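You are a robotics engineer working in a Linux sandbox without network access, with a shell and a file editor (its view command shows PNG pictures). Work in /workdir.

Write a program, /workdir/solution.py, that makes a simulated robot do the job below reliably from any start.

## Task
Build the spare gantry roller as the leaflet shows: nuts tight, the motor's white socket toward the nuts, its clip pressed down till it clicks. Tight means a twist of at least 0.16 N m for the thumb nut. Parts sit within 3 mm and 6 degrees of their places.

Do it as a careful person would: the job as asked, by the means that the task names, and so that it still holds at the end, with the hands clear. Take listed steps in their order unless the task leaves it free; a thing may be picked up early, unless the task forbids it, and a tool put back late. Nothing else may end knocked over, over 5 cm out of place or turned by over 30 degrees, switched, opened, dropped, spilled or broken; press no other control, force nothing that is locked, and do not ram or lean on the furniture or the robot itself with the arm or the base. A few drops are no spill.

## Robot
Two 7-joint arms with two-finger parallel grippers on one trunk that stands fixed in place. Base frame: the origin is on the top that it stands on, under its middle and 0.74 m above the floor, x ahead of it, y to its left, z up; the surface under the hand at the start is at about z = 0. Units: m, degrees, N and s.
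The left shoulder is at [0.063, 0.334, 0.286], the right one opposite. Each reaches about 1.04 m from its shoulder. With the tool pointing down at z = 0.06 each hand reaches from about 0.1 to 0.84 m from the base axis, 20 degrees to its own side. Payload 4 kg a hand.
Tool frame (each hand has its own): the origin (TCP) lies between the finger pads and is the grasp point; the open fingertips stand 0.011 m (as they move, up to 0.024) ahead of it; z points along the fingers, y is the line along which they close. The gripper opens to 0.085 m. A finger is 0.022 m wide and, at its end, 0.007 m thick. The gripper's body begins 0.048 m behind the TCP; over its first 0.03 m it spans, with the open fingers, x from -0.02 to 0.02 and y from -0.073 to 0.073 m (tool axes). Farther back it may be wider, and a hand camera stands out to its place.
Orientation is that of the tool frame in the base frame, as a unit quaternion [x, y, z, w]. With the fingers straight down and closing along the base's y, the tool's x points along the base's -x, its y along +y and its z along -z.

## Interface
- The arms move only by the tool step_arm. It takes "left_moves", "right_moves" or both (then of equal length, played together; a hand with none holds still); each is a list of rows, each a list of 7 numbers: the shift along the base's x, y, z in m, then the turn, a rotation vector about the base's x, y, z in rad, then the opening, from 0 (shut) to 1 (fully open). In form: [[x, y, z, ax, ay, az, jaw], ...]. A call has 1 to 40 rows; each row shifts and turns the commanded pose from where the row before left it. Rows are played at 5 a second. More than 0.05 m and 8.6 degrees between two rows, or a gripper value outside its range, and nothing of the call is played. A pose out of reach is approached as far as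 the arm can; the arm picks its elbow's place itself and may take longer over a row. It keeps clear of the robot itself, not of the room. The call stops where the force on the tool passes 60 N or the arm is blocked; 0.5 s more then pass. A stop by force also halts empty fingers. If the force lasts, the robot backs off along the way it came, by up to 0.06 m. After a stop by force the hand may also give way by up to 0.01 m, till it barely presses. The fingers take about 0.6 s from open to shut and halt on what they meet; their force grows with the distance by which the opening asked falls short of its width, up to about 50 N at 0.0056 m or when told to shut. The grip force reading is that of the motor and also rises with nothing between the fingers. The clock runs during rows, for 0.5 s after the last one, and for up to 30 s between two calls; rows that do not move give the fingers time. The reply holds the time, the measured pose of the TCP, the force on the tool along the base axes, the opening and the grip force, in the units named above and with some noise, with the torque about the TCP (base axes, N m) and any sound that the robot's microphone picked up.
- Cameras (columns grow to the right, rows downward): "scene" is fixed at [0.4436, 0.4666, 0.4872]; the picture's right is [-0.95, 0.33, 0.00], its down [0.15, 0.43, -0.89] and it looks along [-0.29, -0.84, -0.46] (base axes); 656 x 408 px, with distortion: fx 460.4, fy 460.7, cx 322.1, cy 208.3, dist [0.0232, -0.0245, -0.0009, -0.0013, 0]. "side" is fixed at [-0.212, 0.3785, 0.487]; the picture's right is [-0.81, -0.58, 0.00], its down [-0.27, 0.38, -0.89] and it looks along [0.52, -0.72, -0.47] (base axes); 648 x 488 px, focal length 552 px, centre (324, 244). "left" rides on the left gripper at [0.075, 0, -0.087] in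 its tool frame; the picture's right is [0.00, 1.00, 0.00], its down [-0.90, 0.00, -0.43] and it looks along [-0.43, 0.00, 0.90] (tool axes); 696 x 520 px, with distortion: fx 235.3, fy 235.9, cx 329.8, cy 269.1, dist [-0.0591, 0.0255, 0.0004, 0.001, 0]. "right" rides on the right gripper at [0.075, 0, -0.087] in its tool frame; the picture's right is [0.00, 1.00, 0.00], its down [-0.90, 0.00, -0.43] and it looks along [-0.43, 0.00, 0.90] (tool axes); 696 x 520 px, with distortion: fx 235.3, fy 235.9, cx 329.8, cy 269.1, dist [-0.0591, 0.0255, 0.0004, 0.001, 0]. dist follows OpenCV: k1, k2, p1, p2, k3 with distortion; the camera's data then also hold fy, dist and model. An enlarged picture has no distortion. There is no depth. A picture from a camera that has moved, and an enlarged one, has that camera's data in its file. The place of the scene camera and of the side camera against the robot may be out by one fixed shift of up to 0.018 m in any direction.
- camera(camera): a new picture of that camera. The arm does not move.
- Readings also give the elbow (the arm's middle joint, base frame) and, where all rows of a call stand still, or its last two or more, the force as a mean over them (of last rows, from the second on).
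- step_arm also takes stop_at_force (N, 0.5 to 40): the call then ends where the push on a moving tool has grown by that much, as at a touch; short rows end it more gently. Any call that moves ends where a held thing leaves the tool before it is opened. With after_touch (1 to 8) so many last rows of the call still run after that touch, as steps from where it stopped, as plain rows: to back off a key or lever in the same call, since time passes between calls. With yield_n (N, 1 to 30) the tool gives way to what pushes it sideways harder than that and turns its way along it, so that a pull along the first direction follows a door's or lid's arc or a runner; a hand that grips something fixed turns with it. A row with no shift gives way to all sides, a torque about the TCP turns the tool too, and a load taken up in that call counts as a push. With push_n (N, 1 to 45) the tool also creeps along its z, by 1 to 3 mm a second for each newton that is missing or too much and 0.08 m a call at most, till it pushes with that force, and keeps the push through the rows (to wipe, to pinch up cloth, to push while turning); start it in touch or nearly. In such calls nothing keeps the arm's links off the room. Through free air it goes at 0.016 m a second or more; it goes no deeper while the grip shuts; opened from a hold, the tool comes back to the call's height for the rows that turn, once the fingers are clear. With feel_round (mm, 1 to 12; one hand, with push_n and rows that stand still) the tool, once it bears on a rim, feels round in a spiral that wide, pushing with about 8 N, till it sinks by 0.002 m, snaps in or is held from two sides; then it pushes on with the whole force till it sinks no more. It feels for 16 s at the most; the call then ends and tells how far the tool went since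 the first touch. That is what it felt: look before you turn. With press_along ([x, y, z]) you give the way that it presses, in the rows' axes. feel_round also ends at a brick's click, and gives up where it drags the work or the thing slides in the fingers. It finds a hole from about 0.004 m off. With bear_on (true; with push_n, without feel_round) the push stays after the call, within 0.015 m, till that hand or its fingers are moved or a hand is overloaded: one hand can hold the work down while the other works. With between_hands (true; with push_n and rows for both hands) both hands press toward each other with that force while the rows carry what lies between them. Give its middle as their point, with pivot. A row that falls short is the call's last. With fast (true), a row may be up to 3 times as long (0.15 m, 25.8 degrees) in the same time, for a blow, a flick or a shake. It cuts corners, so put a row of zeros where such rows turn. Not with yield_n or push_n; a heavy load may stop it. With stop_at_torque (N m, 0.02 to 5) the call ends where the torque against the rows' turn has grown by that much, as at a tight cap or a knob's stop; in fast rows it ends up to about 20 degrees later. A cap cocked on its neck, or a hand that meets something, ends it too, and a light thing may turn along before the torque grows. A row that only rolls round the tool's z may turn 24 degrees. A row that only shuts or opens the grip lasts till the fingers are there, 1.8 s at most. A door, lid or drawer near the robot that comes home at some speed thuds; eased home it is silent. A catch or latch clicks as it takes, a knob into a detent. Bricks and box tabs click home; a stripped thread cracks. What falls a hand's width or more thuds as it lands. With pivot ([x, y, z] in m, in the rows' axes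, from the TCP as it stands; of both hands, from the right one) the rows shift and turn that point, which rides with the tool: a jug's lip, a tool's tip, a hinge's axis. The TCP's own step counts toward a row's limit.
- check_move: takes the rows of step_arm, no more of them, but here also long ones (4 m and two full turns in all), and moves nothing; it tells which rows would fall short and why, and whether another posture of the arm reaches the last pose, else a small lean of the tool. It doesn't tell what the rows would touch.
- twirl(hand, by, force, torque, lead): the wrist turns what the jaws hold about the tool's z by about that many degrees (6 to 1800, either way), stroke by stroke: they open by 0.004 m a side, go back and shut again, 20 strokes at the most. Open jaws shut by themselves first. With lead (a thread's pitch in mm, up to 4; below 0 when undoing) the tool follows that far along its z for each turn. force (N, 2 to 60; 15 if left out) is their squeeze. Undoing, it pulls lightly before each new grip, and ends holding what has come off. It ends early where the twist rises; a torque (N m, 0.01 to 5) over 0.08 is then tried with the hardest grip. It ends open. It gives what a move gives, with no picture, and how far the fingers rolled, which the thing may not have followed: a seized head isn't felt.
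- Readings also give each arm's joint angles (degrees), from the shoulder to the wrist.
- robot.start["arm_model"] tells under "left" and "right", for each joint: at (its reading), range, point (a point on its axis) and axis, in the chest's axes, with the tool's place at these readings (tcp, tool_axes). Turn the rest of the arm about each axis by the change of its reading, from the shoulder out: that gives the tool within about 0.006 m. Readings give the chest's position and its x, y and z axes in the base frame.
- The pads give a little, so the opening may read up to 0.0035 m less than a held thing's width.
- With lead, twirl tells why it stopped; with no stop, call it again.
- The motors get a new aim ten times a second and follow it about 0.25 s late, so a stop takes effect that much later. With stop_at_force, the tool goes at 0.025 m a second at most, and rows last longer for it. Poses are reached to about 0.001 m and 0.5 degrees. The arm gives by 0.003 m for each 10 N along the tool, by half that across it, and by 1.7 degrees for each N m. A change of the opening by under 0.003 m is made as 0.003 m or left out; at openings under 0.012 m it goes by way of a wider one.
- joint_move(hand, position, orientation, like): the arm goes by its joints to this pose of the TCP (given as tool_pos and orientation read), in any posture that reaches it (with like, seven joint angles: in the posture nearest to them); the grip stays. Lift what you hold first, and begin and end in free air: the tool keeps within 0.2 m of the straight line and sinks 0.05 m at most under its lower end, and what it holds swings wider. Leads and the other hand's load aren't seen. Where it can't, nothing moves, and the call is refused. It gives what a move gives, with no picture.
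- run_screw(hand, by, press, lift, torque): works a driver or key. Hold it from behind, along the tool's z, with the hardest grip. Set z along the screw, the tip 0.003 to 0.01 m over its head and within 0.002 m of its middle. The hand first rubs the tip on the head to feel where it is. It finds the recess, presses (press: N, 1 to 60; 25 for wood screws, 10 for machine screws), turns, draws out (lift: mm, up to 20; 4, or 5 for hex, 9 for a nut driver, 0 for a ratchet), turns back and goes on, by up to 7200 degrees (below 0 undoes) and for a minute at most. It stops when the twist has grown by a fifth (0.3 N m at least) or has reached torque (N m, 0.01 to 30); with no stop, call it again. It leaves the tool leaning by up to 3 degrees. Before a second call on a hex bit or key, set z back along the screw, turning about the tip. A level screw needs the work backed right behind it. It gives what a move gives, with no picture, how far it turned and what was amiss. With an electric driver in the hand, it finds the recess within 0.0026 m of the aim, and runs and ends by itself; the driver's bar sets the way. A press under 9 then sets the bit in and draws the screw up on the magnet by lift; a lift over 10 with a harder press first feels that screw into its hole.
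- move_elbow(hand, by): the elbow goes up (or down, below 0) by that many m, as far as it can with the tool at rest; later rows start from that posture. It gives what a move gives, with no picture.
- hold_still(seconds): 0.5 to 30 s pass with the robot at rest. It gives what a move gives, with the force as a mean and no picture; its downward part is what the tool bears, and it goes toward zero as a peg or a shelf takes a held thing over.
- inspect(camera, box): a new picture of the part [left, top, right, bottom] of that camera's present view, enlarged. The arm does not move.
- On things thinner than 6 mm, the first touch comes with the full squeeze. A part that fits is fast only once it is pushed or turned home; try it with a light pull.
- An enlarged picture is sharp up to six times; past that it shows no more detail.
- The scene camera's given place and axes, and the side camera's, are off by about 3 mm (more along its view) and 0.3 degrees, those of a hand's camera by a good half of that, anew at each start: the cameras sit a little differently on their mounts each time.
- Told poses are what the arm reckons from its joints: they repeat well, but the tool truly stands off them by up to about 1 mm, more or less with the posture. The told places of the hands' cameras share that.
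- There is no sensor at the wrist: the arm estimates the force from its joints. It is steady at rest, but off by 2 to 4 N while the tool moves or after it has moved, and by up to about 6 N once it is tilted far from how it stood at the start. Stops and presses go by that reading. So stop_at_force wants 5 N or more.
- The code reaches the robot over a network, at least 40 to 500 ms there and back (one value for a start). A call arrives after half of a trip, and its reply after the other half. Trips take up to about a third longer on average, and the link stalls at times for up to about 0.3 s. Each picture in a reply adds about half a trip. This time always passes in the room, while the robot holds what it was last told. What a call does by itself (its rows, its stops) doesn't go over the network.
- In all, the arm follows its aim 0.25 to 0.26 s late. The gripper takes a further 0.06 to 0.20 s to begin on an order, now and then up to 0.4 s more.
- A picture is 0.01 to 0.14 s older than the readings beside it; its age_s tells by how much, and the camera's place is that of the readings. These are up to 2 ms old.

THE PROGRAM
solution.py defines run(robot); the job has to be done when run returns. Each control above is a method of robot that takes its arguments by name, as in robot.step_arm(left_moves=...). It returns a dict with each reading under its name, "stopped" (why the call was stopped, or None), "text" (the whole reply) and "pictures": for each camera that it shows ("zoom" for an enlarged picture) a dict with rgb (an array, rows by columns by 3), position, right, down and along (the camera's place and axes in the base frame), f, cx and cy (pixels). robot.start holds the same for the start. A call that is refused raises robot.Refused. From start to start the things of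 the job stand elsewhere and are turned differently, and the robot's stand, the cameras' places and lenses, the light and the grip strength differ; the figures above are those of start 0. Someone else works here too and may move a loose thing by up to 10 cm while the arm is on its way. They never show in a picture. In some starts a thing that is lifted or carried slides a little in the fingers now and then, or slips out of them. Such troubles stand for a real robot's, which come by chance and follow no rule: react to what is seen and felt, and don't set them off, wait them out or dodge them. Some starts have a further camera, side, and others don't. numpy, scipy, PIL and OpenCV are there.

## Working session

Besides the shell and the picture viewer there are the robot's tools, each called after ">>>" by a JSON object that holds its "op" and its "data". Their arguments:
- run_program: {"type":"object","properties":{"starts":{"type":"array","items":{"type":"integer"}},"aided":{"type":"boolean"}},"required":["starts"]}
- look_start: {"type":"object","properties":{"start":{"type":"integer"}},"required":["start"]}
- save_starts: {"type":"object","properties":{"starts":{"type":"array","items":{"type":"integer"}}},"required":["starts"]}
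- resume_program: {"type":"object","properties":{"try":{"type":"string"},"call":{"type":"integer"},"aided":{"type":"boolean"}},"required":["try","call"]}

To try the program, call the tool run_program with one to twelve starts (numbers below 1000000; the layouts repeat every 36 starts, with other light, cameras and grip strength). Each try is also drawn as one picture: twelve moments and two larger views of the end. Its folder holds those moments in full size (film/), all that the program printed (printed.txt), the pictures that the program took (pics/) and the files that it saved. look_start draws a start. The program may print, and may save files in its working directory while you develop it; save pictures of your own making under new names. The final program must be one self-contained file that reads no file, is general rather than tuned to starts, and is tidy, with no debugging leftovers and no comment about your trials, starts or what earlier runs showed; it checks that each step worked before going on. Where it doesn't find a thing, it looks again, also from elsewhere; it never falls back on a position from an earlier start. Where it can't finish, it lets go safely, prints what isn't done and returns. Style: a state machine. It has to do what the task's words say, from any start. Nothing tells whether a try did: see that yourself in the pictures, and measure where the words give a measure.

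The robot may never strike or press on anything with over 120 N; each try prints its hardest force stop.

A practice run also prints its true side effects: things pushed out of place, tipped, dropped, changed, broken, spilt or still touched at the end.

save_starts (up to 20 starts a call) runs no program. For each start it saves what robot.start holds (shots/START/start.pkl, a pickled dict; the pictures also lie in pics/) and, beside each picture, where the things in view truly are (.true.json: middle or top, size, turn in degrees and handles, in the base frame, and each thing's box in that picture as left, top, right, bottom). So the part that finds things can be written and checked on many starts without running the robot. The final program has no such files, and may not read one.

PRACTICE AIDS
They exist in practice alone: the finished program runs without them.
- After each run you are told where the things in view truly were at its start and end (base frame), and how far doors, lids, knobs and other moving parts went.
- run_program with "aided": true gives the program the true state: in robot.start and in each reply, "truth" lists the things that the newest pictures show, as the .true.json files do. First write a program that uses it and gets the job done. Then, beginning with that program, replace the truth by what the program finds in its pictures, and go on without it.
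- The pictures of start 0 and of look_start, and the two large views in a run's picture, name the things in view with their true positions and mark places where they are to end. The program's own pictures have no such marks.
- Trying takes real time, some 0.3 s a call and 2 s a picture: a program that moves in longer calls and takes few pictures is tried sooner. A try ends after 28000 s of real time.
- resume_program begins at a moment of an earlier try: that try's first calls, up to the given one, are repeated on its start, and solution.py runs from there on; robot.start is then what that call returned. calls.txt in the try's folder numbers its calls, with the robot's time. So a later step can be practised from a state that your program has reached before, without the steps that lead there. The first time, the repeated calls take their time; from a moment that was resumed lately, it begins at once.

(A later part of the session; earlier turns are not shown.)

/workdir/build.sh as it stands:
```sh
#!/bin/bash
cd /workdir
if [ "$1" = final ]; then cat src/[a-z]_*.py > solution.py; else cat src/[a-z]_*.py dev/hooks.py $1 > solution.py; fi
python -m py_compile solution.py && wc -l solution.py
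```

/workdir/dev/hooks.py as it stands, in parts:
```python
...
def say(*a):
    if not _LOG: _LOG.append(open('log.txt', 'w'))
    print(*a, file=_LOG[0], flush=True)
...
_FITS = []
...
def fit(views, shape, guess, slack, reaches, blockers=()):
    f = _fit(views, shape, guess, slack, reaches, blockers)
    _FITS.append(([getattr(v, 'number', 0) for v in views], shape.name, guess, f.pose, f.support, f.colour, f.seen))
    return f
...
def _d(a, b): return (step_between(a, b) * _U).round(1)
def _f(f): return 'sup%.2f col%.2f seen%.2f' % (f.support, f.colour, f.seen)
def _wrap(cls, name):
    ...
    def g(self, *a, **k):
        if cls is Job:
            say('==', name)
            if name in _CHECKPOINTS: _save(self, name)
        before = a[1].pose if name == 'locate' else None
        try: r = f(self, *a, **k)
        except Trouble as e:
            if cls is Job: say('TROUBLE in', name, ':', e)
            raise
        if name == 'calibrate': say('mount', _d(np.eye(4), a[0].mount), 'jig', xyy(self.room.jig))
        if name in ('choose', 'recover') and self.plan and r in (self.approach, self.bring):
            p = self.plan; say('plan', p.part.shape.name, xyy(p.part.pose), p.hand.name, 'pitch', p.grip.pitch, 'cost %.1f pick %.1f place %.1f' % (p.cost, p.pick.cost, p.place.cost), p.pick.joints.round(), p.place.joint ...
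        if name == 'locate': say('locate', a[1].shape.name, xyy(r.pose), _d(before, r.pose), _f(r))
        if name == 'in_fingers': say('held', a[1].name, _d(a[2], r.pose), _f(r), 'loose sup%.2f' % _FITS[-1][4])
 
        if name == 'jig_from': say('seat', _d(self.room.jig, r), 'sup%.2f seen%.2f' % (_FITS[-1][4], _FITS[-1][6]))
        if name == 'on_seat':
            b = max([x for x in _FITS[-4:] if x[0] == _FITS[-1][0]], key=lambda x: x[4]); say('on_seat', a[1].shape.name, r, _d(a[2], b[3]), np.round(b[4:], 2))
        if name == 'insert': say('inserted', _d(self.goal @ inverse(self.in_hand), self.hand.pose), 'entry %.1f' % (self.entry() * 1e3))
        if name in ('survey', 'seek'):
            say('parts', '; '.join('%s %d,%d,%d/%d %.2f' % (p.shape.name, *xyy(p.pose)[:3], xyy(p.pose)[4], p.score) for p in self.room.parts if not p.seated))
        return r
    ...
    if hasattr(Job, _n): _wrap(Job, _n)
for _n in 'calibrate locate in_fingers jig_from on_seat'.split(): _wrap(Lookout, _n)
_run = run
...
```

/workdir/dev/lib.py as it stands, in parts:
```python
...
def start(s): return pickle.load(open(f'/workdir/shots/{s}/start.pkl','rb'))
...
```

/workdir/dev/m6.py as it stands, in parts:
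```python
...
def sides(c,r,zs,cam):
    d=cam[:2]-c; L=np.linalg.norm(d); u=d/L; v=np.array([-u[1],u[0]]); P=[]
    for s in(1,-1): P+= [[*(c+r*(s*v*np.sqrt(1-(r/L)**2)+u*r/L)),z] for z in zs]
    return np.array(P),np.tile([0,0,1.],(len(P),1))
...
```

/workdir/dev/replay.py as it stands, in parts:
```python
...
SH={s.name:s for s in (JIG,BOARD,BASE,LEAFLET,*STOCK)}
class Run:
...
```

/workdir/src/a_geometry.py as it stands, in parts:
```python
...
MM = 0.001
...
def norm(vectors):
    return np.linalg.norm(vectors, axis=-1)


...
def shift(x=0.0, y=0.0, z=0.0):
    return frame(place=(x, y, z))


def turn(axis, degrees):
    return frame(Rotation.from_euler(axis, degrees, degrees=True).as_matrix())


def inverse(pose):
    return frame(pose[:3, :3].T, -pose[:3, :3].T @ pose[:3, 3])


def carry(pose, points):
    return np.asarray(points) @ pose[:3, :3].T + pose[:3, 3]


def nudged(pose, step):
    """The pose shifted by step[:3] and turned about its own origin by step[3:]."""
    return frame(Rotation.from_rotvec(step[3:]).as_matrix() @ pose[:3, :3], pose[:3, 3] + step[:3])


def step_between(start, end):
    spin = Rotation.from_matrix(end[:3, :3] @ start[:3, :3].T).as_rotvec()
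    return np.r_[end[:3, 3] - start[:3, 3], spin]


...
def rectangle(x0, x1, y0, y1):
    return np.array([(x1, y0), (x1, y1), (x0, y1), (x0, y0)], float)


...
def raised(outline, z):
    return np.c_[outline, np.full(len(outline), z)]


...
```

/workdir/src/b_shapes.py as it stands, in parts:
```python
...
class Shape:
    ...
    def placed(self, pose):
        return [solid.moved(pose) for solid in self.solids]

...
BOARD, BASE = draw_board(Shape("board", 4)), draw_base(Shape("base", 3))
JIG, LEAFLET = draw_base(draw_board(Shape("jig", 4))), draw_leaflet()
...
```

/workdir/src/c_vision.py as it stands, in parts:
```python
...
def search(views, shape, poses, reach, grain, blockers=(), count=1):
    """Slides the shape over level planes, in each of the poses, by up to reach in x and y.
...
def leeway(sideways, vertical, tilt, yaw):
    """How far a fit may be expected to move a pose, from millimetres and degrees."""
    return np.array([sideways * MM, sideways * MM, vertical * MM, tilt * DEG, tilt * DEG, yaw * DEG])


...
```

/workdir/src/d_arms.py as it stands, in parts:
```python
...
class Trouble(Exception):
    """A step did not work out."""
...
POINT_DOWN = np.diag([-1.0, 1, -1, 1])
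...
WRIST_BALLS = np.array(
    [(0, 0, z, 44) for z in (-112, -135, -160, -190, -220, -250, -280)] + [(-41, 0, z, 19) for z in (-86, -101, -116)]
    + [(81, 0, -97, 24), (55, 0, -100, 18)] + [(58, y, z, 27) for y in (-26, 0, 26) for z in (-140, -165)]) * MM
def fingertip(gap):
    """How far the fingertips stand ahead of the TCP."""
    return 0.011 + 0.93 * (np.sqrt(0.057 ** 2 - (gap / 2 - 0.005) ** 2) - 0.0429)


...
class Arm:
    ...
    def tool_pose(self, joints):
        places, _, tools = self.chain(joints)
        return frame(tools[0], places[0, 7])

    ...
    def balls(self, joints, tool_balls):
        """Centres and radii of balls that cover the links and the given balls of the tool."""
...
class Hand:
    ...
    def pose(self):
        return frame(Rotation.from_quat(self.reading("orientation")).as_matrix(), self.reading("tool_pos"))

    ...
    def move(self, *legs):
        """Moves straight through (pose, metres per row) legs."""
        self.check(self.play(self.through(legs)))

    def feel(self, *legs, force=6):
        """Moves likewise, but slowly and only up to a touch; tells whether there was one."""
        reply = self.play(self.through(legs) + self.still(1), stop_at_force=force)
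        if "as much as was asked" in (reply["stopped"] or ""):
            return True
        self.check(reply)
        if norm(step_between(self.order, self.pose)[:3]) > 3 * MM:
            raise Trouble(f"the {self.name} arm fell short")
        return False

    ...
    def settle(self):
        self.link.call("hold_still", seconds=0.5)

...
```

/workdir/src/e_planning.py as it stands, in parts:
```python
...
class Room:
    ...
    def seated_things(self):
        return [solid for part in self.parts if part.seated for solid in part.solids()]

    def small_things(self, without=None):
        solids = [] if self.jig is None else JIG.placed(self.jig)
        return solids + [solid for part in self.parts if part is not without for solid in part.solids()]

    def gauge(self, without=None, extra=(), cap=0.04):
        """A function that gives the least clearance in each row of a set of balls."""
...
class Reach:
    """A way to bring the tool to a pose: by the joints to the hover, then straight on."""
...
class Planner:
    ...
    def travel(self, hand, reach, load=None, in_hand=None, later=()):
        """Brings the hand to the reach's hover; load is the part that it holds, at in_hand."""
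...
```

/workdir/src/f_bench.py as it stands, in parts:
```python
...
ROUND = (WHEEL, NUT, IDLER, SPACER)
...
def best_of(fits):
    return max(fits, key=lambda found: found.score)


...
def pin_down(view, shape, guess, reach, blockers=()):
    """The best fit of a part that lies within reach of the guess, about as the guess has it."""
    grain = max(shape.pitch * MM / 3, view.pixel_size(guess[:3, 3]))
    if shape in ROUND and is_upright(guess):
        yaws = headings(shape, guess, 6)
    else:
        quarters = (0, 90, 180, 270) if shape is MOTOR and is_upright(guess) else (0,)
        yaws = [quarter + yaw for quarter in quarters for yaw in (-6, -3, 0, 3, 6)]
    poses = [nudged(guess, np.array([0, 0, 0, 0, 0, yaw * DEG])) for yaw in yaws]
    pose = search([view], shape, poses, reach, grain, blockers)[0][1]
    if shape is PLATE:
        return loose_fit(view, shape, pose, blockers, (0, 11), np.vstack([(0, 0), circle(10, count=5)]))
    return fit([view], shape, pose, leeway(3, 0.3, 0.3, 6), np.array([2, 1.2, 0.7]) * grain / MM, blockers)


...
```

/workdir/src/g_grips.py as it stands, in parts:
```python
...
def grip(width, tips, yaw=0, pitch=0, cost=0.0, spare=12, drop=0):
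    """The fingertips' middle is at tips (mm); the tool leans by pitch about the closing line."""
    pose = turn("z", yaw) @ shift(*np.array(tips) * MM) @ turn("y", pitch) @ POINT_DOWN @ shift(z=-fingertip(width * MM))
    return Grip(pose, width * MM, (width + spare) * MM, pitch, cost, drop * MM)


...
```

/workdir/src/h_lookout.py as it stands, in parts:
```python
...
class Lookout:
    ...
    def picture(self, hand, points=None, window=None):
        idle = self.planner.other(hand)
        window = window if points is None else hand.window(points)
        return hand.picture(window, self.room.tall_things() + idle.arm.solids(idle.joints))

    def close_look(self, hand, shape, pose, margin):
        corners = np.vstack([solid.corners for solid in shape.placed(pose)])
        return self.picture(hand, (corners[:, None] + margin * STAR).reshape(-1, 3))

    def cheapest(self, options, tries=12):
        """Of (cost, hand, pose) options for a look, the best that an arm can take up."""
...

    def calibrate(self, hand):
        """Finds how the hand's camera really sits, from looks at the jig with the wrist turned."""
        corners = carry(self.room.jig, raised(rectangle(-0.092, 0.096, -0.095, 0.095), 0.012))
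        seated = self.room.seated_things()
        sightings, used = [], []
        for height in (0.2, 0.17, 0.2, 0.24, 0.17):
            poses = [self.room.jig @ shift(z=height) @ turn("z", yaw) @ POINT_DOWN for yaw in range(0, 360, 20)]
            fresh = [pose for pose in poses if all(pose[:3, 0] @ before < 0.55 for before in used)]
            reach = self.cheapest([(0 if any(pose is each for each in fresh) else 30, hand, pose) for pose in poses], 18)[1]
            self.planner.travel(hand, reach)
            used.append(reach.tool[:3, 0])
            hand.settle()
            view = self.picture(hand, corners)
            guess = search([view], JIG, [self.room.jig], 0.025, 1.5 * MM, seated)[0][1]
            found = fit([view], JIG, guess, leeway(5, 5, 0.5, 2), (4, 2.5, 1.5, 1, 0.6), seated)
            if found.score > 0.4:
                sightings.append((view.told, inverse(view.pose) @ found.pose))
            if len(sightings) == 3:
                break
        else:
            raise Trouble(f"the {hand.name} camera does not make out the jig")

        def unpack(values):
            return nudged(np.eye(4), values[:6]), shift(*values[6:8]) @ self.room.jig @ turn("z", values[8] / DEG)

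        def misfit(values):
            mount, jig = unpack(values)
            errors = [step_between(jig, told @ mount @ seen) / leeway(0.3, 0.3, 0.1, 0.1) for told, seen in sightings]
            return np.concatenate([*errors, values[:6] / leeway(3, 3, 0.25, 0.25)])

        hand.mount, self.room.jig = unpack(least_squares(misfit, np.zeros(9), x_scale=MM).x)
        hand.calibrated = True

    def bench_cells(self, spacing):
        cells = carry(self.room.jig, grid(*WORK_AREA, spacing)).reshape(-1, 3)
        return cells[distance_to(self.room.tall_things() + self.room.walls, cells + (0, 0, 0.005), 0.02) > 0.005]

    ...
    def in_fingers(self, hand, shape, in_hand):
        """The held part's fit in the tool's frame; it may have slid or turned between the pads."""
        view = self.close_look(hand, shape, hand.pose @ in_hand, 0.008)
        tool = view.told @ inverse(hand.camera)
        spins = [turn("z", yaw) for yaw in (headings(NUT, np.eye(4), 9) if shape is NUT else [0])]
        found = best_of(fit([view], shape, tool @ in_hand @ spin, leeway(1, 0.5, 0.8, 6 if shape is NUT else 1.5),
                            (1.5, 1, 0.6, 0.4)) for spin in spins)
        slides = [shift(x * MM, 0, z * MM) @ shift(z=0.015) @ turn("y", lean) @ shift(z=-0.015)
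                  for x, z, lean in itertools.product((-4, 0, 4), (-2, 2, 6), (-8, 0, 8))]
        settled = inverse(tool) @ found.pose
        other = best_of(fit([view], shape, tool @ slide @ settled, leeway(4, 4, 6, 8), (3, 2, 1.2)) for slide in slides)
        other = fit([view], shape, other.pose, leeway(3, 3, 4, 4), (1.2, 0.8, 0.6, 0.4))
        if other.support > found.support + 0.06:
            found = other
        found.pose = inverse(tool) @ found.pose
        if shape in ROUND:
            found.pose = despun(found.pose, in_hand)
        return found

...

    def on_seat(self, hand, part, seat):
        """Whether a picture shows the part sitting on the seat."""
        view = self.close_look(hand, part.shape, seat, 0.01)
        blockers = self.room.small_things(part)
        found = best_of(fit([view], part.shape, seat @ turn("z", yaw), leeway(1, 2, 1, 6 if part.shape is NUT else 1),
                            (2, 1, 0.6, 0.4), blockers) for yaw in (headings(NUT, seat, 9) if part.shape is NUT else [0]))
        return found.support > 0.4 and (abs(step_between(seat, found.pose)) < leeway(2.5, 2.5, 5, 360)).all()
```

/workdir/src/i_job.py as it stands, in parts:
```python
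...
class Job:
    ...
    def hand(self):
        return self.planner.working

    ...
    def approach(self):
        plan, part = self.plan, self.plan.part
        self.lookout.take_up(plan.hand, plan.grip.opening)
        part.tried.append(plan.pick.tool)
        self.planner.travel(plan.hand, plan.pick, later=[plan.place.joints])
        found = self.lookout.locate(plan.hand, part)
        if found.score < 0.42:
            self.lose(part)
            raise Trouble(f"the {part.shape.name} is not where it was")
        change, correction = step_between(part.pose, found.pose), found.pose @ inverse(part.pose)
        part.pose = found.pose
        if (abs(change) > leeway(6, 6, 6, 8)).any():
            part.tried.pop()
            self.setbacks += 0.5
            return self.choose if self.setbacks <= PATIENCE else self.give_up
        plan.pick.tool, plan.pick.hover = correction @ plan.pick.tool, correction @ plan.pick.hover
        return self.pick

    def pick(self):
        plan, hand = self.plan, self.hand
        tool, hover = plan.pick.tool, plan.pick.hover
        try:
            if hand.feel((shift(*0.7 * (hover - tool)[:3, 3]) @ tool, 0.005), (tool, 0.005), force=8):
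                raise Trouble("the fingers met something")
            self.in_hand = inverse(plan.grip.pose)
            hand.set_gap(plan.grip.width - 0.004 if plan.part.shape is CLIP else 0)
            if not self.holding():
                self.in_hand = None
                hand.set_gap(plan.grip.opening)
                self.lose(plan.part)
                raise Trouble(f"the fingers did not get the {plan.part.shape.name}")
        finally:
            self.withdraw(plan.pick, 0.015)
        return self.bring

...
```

View /workdir/view/a.png

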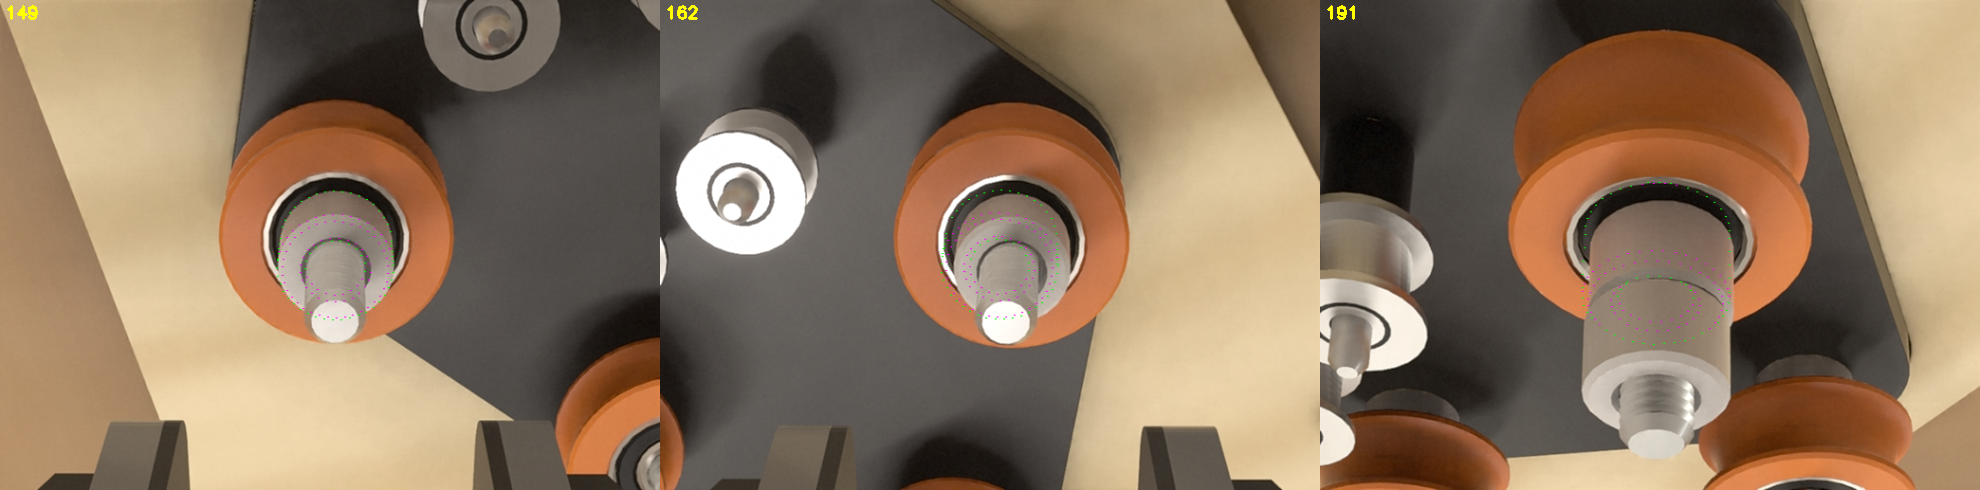

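```bash
cd /workdir && python - <<'X'
import re
p='src/h_lookout.py'; s=open(p).read()
a=s.index('    def calibrate(self, hand):'); b=s.index('    def bench_cells')
s=s[:a]+'''    def calibrate(self, hand):
        """Finds how the hand's camera really sits, from looks at the board with only the wrist turned."""
        room, arm, sightings = self.room, hand.arm, []
        corners = carry(room.jig, raised(rectangle(-0.092, 0.096, -0.095, 0.095), 0.012))
        blockers = room.seated_things() + BASE.placed(room.jig)
        poses = [room.jig @ shift(x, 0, 0.2) @ turn("z", yaw) @ POINT_DOWN for x in (0, -0.02) for yaw in range(0, 360, 30)]
        posture = self.cheapest([(0, hand, pose) for pose in poses])[1].joints
        for roll in np.sign(posture[6] or 1) * np.array([115, 0, -115, -60, 60]):
            joints = np.r_[posture[:6], roll]
            tool = arm.tool_pose(joints)
            if room.gauge()(*arm.balls(joints, WRIST_BALLS))[0] < 0.01:
                continue
            self.planner.travel(hand, Reach(tool, tool, joints, 0))
            hand.settle()
            view = self.picture(hand, corners)
            guess = search([view], JIG, [room.jig], 0.025, 1.5 * MM, room.seated_things())[0][1]
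            found = fit([view], BOARD, guess, leeway(5, 5, 1.5, 2), (4, 2.5, 1.5, 1, 0.6), blockers)
            if found.support > 0.5:
                sightings.append((view.told, inverse(view.pose) @ found.pose))
            if len(sightings) == 3:
                break
        else:
            raise Trouble(f"the {hand.name} camera does not make out the jig")

        def misfit(values):
            mount, jig = nudged(np.eye(4), values[:6]), nudged(room.jig, values[6:])
            errors = [step_between(jig, told @ mount @ seen) / leeway(0.2, 0.4, 0.12, 0.1) for told, seen in sightings]
            return np.concatenate([*errors, values / np.r_[leeway(2, 3, 0.2, 0.2), leeway(30, 1, 0.4, 5)]])

        values = least_squares(misfit, np.zeros(12), x_scale=MM).x
        hand.mount, hand.calibrated = nudged(np.eye(4), values[:6]), True
        room.jig = nudged(room.jig, values[6:] * (1, 1, 0, 0, 0, 1))

'''+s[b:]
a=s.index('        found = best_of(fit([view], shape, tool @ in_hand @ spin'); b=s.index('        found.pose = inverse(tool) @ found.pose')
s=s[:a]+'''        slides = [shift(x * MM, 0, z * MM) @ shift(z=0.015) @ turn("y", lean) @ shift(z=-0.015)
                  for x, z, lean in itertools.product((-4, -1.5, 1.5, 4), (-2, 2, 6), (-8, 0, 8))]
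        found = best_of(fit([view], shape, tool @ slide @ in_hand @ spin, leeway(4, 4, 6, 8), (3, 2, 1.2))
                        for slide, spin in zip(slides, itertools.cycle(spins)))
        found = best_of(fit([view], shape, found.pose @ spin, leeway(3, 3, 3, 4), (1.2, 0.8, 0.6, 0.4)) for spin in spins)
'''+s[b:]
a=s.index('    def on_seat(')
s=s[:a]+'''    def shows_seated(self, hand, part, seat):
        view = self.close_look(hand, part.shape, seat, 0.01)
        found = pin_down(view, part.shape, seat, 0.003, self.room.small_things(part))
        bounds = leeway(4, 4, 3, 360 if part.shape in ROUND else 6)
        return found.score > 0.45 and (abs(step_between(seat, found.pose)) < bounds).all()

    def on_seat(self, hand, part, seat):
        """Whether a picture shows the part sitting on the seat: from here, or else from other sides."""
        for _ in range(2):
            if self.shows_seated(hand, part, seat):
                return True
            poses = [shift(*seat[:2, 3], 0.17) @ turn("z", yaw) @ POINT_DOWN for yaw in range(0, 360, 30)]
            self.planner.travel(*self.cheapest([(0, hand, pose) for pose in poses if pose[:3, 0] @ hand.pose[:3, 0] < 0.3]))
            hand.settle()
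        return self.shows_seated(hand, part, seat)
'''
open(p,'w').write(s)

p='src/f_bench.py'; s=open(p).read()
s=s.replace("return fit([view], shape, pose, leeway(3, 0.3, 0.3, 6), np.array([2, 1.2, 0.7]) * grain / MM, blockers)","return fit([view], shape, pose, leeway(3, 1.5, 0.6, 6), np.array([2, 1.2, 0.7]) * grain / MM, blockers)")
open(p,'w').write(s)

p='src/i_job.py'; s=open(p).read()
s=s.replace('''                raise Trouble("the fingers met something")
''','''                if hand.pose[2, 3] - tool[2, 3] > 0.004:
                    raise Trouble("the fingers met something")
                rise = 0.002 + fingertip(plan.grip.width) - fingertip(plan.grip.opening)
                hand.move((shift(z=hand.pose[2, 3] + rise - hand.order[2, 3]) @ hand.order, 0.003))
''')
open(p,'w').write(s)
p='src/d_arms.py'; s=open(p).read()
s=s.replace("[:3]) > 3 * MM:\n            raise Trouble(f\"the {self.name} arm fell short\")","[:3]) > 5 * MM:\n            raise Trouble(f\"the {self.name} arm fell short\")")
open(p,'w').write(s)
X
python - <<'X'
import pickle
d=pickle.load(open('/workdir/shots/3/start.pkl','rb')); print(d['arm_model']['right']['range'])
X
grep -h "^locate" runs/01[123]*/log.txt | awk '{print $2,$(NF-2),$(NF-1),$NF}' | tr '\n' ';'
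cat > dev/t8.py <<'X'
from replay import *
# on_seat + in_fingers offline
for name in sys.argv[1:]:
    r=Run(name); L=open(r.dir+'/log.txt').read().split('\n')
    for i,l in enumerate(L):
        if l.startswith('on_seat'):
            n=int(L[i-1].split()[0][1:]); v=r.view(n); room=r.room(n); sh=SH[l.split()[1]]
            seat=[f for f in r.d['fits'] if n in f[0]][0][2]
            part=min((p for p in room.parts if p.shape is sh and not p.seated),key=lambda p:norm(p.pose[:3,3]-seat[:3,3]))
            f=pin_down(v,sh,seat,0.003,room.small_things(part))
            print(name,n,l.split()[1:3],(step_between(seat,f.pose)*[1e3,1e3,1e3,57,57,57]).round(1),'%.2f %.2f %.2f -> %.2f'%(f.support,f.colour,f.seen,f.score))
X
python dev/t8.py 011_start3 012 013
```

```text
[[-175.0, 175.0], [-126.0, 126.0], [-175.0, 175.0], [2.0, 145.0], [-175.0, 175.0], [-117.0, 117.0], [-175.0, 175.0]]
idler sup0.84 col1.00 seen1.00;idler sup0.84 col1.00 seen1.00;idler sup0.80 col0.92 seen1.00;spacer sup0.87 col0.78 seen1.00;spacer sup0.88 col0.92 seen1.00;spacer sup0.89 col0.91 seen1.00;wheel sup0.71 col1.00 seen1.00;wheel sup0.69 col1.00 seen1.00;wheel sup0.67 col1.00 seen1.00;wheel sup0.70 col1.00 seen1.00;wheel sup0.67 col1.00 seen1.00;spacer sup0.89 col0.94 seen1.00;spacer sup0.88 col0.92 seen1.00;spacer sup0.89 col0.94 seen1.00;spacer sup0.09 col0.23 seen0.81;012 50 ['idler', 'True'] [ 0.9  0.2  0.2 -0.5 -0.1 -0.7] 0.88 0.98 0.89 -> 0.86
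012 62 ['idler', 'True'] [ 1.6 -2.3  1.1  0.3 -0.  -0.3] 0.84 0.97 0.83 -> 0.82
012 74 ['spacer', 'True'] [-0.2  0.6  0.9  0.4 -0.3  0. ] 0.83 0.79 0.69 -> 0.72
012 86 ['spacer', 'True'] [-1.   0.   0.6  0.2 -0.2 -0.4] 0.86 0.97 0.75 -> 0.85
012 98 ['spacer', 'True'] [-0.2 -0.9  0.5  0.2 -0.3  1.8] 0.88 0.89 0.78 -> 0.82
012 111 ['wheel', 'True'] [-0.1 -0.8  0.9  0.6 -0.1 -0.2] 0.85 1.00 0.89 -> 0.84
012 123 ['wheel', 'True'] [-0.2 -0.5  1.   0.4 -0.3  0.8] 0.88 1.00 0.88 -> 0.88
013 136 ['wheel', 'True'] [-0.7  1.   0.8  0.4 -0.1 -0.3] 0.86 0.99 0.87 -> 0.85
013 149 ['spacer', 'True'] [ 0.6 -1.1  0.9  0.3 -0.4  0. ] 0.82 0.85 0.76 -> 0.75
013 162 ['spacer', 'False'] [-1.  -1.9  0.3  0.1 -0.3 -0.1] 0.78 0.95 0.75 -> 0.75
013 191 ['spacer', 'False'] [-1.  -0.5  0.1 -0.1 -0.2  0.5] 0.40 0.75 0.78 -> 0.34
```

```bash
cd /workdir && sed -i 's/return found.score > 0.45 and (abs(step_between(seat/return found.score > 0.5 and (abs(step_between(seat/' src/h_lookout.py && sed -i 's/if found.score < 0.42:/if found.score < 0.5:/' src/i_job.py && python - <<'X'
p='dev/hooks.py'; s=open(p).read()
s=s.replace("""        if name == 'on_seat':
            b = max([x for x in _FITS[-4:] if x[0] == _FITS[-1][0]], key=lambda x: x[4]); say('on_seat', a[1].shape.name, r, _d(a[2], b[3]), np.round(b[4:], 2))""","""        if name == 'shows_seated':
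            b = _FITS[-1]; say('on_seat', a[1].shape.name, r, _d(a[2], b[3]), np.round(b[4:], 2))""")
s=s.replace("jig_from on_seat'","jig_from shows_seated'").replace(""", _f(r), 'loose sup%.2f' % _FITS[-1][4])""",", _f(r))")
open(p,'w').write(s)
X
./build.sh
```

```text
2158 solution.py
```

>>> {"op": "run_program", "data": {"starts": [3]}}

```text
start 3: the program ran to its end; ended at 1742 s after 679 calls; force stops 0; side effects: none; picture: runs/015_start3/film.png
truly, at the start (base frame, m): spacer middle [0.462, 0.136, 0.005], turned -115.0 degrees; spacer middle [0.427, 0.062, 0.005], turned -155.0 degrees; grooved wheel middle [0.222, 0.114, 0.007], turned 111.0 degrees; spacer middle [0.046, 0.132, 0.005], turned 176.0 degrees; spacer middle [0.059, 0.258, 0.005], turned 132.0 degrees; grooved wheel middle [0.309, 0.229, 0.007], turned 157.0 degrees; spacer middle [0.178, -0.1, 0.005], turned -132.0 degrees; spacer middle [0.248, 0.166, 0.005], turned -14.0 degrees; grooved wheel middle [0.334, 0.352, 0.007], turned 64.0 degrees; belt idler middle [0.425, 0.201, 0.006], turned -166.0 degrees; belt idler middle [0.079, 0.055, 0.006], turned -67.0 degrees; motor plate middle [0.375, -0.2, 0.019], turned 14.0 degrees; stepper motor middle [0.245, -0.52, 0.038], turned -109.0 degrees; thumb nut middle [0.518, -0.405, 0.009], turned -84.0 degrees; thumb nut middle [0.181, -0.291, 0.009], turned 17.0 degrees; thumb nut middle [0.266, -0.311, 0.009], turned -158.0 degrees
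truly, at the end (base frame, m): spacer middle [0.281, -0.071, 0.021], turned -139.0 degrees; grooved wheel middle [0.281, 0.013, 0.033], turned 97.0 degrees; spacer middle [0.281, 0.013, 0.045], turned 147.0 degrees; spacer middle [0.229, -0.029, 0.045], turned -23.0 degrees; grooved wheel middle [0.281, -0.071, 0.033], turned 128.0 degrees; spacer middle [0.281, 0.013, 0.021], turned -166.0 degrees; spacer middle [0.229, -0.029, 0.021], turned -43.0 degrees; grooved wheel middle [0.229, -0.029, 0.033], turned 17.0 degrees; belt idler middle [0.307, -0.043, 0.037], turned -56.0 degrees; motor plate middle [0.284, -0.029, 0.061], turned -90.0 degrees; stepper motor middle [0.326, -0.03, 0.067], turned -90.0 degrees; thumb nut middle [0.281, 0.013, 0.067], turned 173.0 degrees; thumb nut middle [0.229, -0.029, 0.067], turned -68.0 degrees; thumb nut middle [0.281, -0.071, 0.069], turned 22.0 degrees; motor clip middle [0.312, -0.03, 0.077], turned -90.0 degrees; motor block middle [0.26, -0.395, 0.015], turned -90.0 degrees
pick: the right arm fell short
verify: the clip is not on its seat
choose: no way to take a clip
seek: a clip is not to be seen
seek: a clip is not to be seen
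seek: a clip is not to be seen
seek: a clip is not to be seen
seek: a clip is not to be seen
seek: a clip is not to be seen
seek: a clip is not to be seen
seek: a clip is not to be seen
seek: a clip is not to be seen
seek: a clip is not to be seen
seek: a clip is not to be seen
Not done: clip
```

```bash
cd /workdir && grep -n "^mount\|TROUBLE\|^inserted\|^held\|^seat\|^on_seat\|feel_round" runs/015_start3/log.txt | cut -c1-150 | head -70
```

```text
12:mount [ 0.8 -0.7  4.  -0.1 -0.  -0. ] jig [281.8, -28.2, 0.0, 0.2, 0.1]
45:held idler [-0.1 -0.1  0.1  0.1  1.   0. ] sup0.80 col1.00 seen0.82
47:seat [-0.2 -0.3  0.8  0.4  0.   0. ] sup0.84 seen0.77
50:inserted [ 0.  -0.2  0.3  0.1 -0.  -0. ] entry 18.0
56:on_seat idler True [ 0.6 -0.1  0.7 -0.4 -0.4 -0.1] [0.88 1.   0.87]
71:held idler [-1.1 -0.1  0.6  0.5 -0.8  0.3] sup0.79 col0.91 seen0.84
73:seat [ 0.7 -1.5  1.5  0.  -0.2 -0.1] sup0.93 seen0.60
76:inserted [ 0.2  0.2  0.  -0.1 -0.2  0. ] entry 17.3
82:on_seat idler True [ 0.7 -2.5  2.4  0.3 -0.1 -0.6] [0.76 1.   0.93]
97:held spacer [-0.5 -0.  -0.1 -0.3  0.2 -0.1] sup0.72 col0.64 seen0.88
99:seat [-0.4  1.   1.7  0.7  0.3 -0.1] sup0.73 seen0.56
102:inserted [-0.1 -0.5 -1.  -0.1 -0.1 -0.1] entry 47.5
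108:on_seat spacer True [-0.2  1.3  1.6  0.3 -0.1 -0.4] [0.88 1.   0.75]
124:held spacer [ 0.4 -0.1 -0.4  0.6  0.1  0. ] sup0.71 col0.28 seen0.88
126:seat [ 0.3 -1.3  1.8  0.  -0.  -0.1] sup0.72 seen0.64
129:inserted [ 0.  -0.1 -0.6 -0.1  0.   0.2] entry 47.8
135:on_seat spacer True [ 0.6 -2.5  1.1  0.1 -0.2  0.1] [0.84 1.   0.76]
150:held spacer [-0.9 -0.1 -0.  -0.4 -0.1  0. ] sup0.76 col0.11 seen0.83
152:seat [ 0.8 -0.6  0.9  0.6 -0.4  0. ] sup0.75 seen0.75
155:inserted [-0.5 -0.1  0.2 -0.1  0.1  0.1] entry 49.1
161:on_seat spacer True [ 0.2 -1.9  1.   0.1 -0.1 -0.1] [0.85 0.99 0.75]
177:held wheel [-0.6 -0.1  0.2  0.2 -0.6 -0. ] sup0.86 col1.00 seen0.96
179:seat [-0.3 -0.1  1.6  0.2 -0.2  0. ] sup0.73 seen0.63
182:#98 t223.0 cpu0.0 step_arm right {'push_n': 8, 'feel_round': 3, 'press_along': [0, 0, -1]} 3rows d[0. 0. 0.] jaw0.0 -> [281.5  12.4  51.5] F[-0.3,
183:inserted [ 0.8 -1.3 -0.9  0.5 -0.7  0. ] entry 37.9
189:on_seat wheel True [ 0.4 -0.5  1.5  0.2 -0.3  0.2] [0.83 0.96 0.91]
204:held wheel [-0.6 -0.   0.1 -0.3 -0.4  0. ] sup0.85 col1.00 seen0.97
206:seat [ 0.4 -0.7  0.7  0.3 -0.2 -0.1] sup0.78 seen0.57
209:inserted [-0.1 -0.4  0.2 -0.3 -0.1  0.3] entry 39.1
215:on_seat wheel True [-0.2 -1.5  1.1  0.2 -0.4  0.9] [0.84 0.97 0.88]
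230:held wheel [ 0.6 -0.1 -0.5 -0.   0.7  0. ] sup0.83 col1.00 seen0.94
232:seat [ 0.4 -0.   0.4  1.1  0.2  0.1] sup0.89 seen0.38
235:inserted [0.3 0.2 0.6 0.1 0.3 0.1] entry 39.2
241:on_seat wheel True [ 1.2 -0.3  1.6  0.2 -0.4  0.7] [0.84 1.   0.86]
257:held spacer [ 1.1 -0.2 -1.2  0.9  0.3  0. ] sup0.63 col0.56 seen0.88
259:seat [ 0.  -0.   0.8  0.2 -0.3 -0.1] sup0.68 seen0.57
262:inserted [ 0.2 -0.2  1.3  0.1  0.1  0.2] entry 24.7
268:on_seat spacer True [ 0.7  0.5  1.5  0.5  0.1 -0. ] [0.84 1.   0.71]
283:held spacer [-1.1  0.  -0.3 -0.4 -0.1  0. ] sup0.64 col0.53 seen0.85
285:seat [ 0.3 -0.   0.5  0.2 -0.1 -0.6] sup0.85 seen0.76
288:inserted [-0.3  0.5  0.2 -0.2 -0.1  0.1] entry 25.2
294:on_seat spacer True [0.  0.1 0.9 0.5 0.  0.6] [0.87 1.   0.73]
305:TROUBLE in pick : the right arm fell short
322:held spacer [ 0.4  0.7  0.2 -0.2  6.   0.2] sup0.54 col0.85 seen0.89
324:seat [ 2.5 -1.7  2.   0.1 -0.5 -0.1] sup0.68 seen0.60
327:#166 t379.1 cpu0.0 step_arm right {'push_n': 8, 'feel_round': 3, 'press_along': [0, 0, -1]} 3rows d[0. 0. 0.] jaw0.0 -> [220.9 -21.1  67.1] F[0.4,
328:inserted [-1.8  0.3 -0.  -0.2  0.2 -0.5] entry 24.1
334:on_seat spacer False [ 0.2 -1.9 -0.5  0.2 -0.  -0.1] [0.35 1.   0.66]
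338:on_seat spacer False [ 0.4  0.9 -1.1 -0.1  0.1  0.4] [0.4  0.96 0.6 ]
342:on_seat spacer True [-0.8 -1.   1.4  0.4  0.2 -0.8] [0.83 1.   0.73]
358:held plate [-2.  -0.1 -0.4  0.1 -0.1  0. ] sup0.78 col1.00 seen0.86
360:seat [-0.2 -0.1  0.3  0.  -0.1  0.1] sup0.90 seen0.11
363:#186 t425.8 cpu0.0 step_arm right {'push_n': 8, 'feel_round': 3, 'press_along': [0, 0, -1]} 3rows d[0. 0. 0.] jaw0.0 -> [281.  -30.   84.1] F[0.2,
364:inserted [-2.5 -1.8 -0.8  0.1 -0.1 -0.1] entry 15.3
370:on_seat plate True [-0.9 -1.2 -0.8  0.5  1.1 -0.1] [0.8  1.   0.81]
388:held nut [-1.4 -0.   1.9 -0.5 -0.7  0. ] sup0.77 col0.99 seen0.96
390:seat [-1.9 -1.  -0.6  0.2  1.1 -0.2] sup0.69 seen0.96
393:inserted [ 0.1 -0.3  5.2 -0.2 -0.   0.1] entry 7.5
406:on_seat nut True [-1.6 -1.1 -1.5  0.   0.5 11.6] [0.72 1.   1.  ]
421:mount [-0.2  0.6 -1.3 -0.   0.1  0.1] jig [280.1, -29.7, 0.0, 0.2, 0.1]
434:held nut [-2.2  0.4  3.2 -0.3 -1.5  0. ] sup0.69 col0.93 seen0.98
436:seat [-0.9 -0.3 -0.8 -0.1  0.8  1.3] sup0.73 seen0.61
439:inserted [-0.9  0.1  4.6 -0.  -0.   0. ] entry 7.7
452:on_seat nut True [ 0.4  0.3 -0.8  0.6 -0.   4.8] [0.78 1.   1.  ]
467:held nut [-1.4  0.3  1.1  0.3 -1.  -0.1] sup0.69 col1.00 seen0.97
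470:inserted [-0.1 -0.3 -1.8  0.2  0.1 -0.2] entry 5.0
488:held nut [-1.2  0.4  2.  -0.4 -0.9  0. ] sup0.68 col0.85 seen0.97
490:seat [-0.5 -0.3 -1.5  0.1  1.   0.4] sup0.76 seen0.77
493:inserted [-0.6 -0.   3.8 -0.1 -0.1  0.1] entry 7.6
506:on_seat nut True [-0.   1.  -2.   0.3  0.  22.1] [0.73 0.98 1.  ]
```

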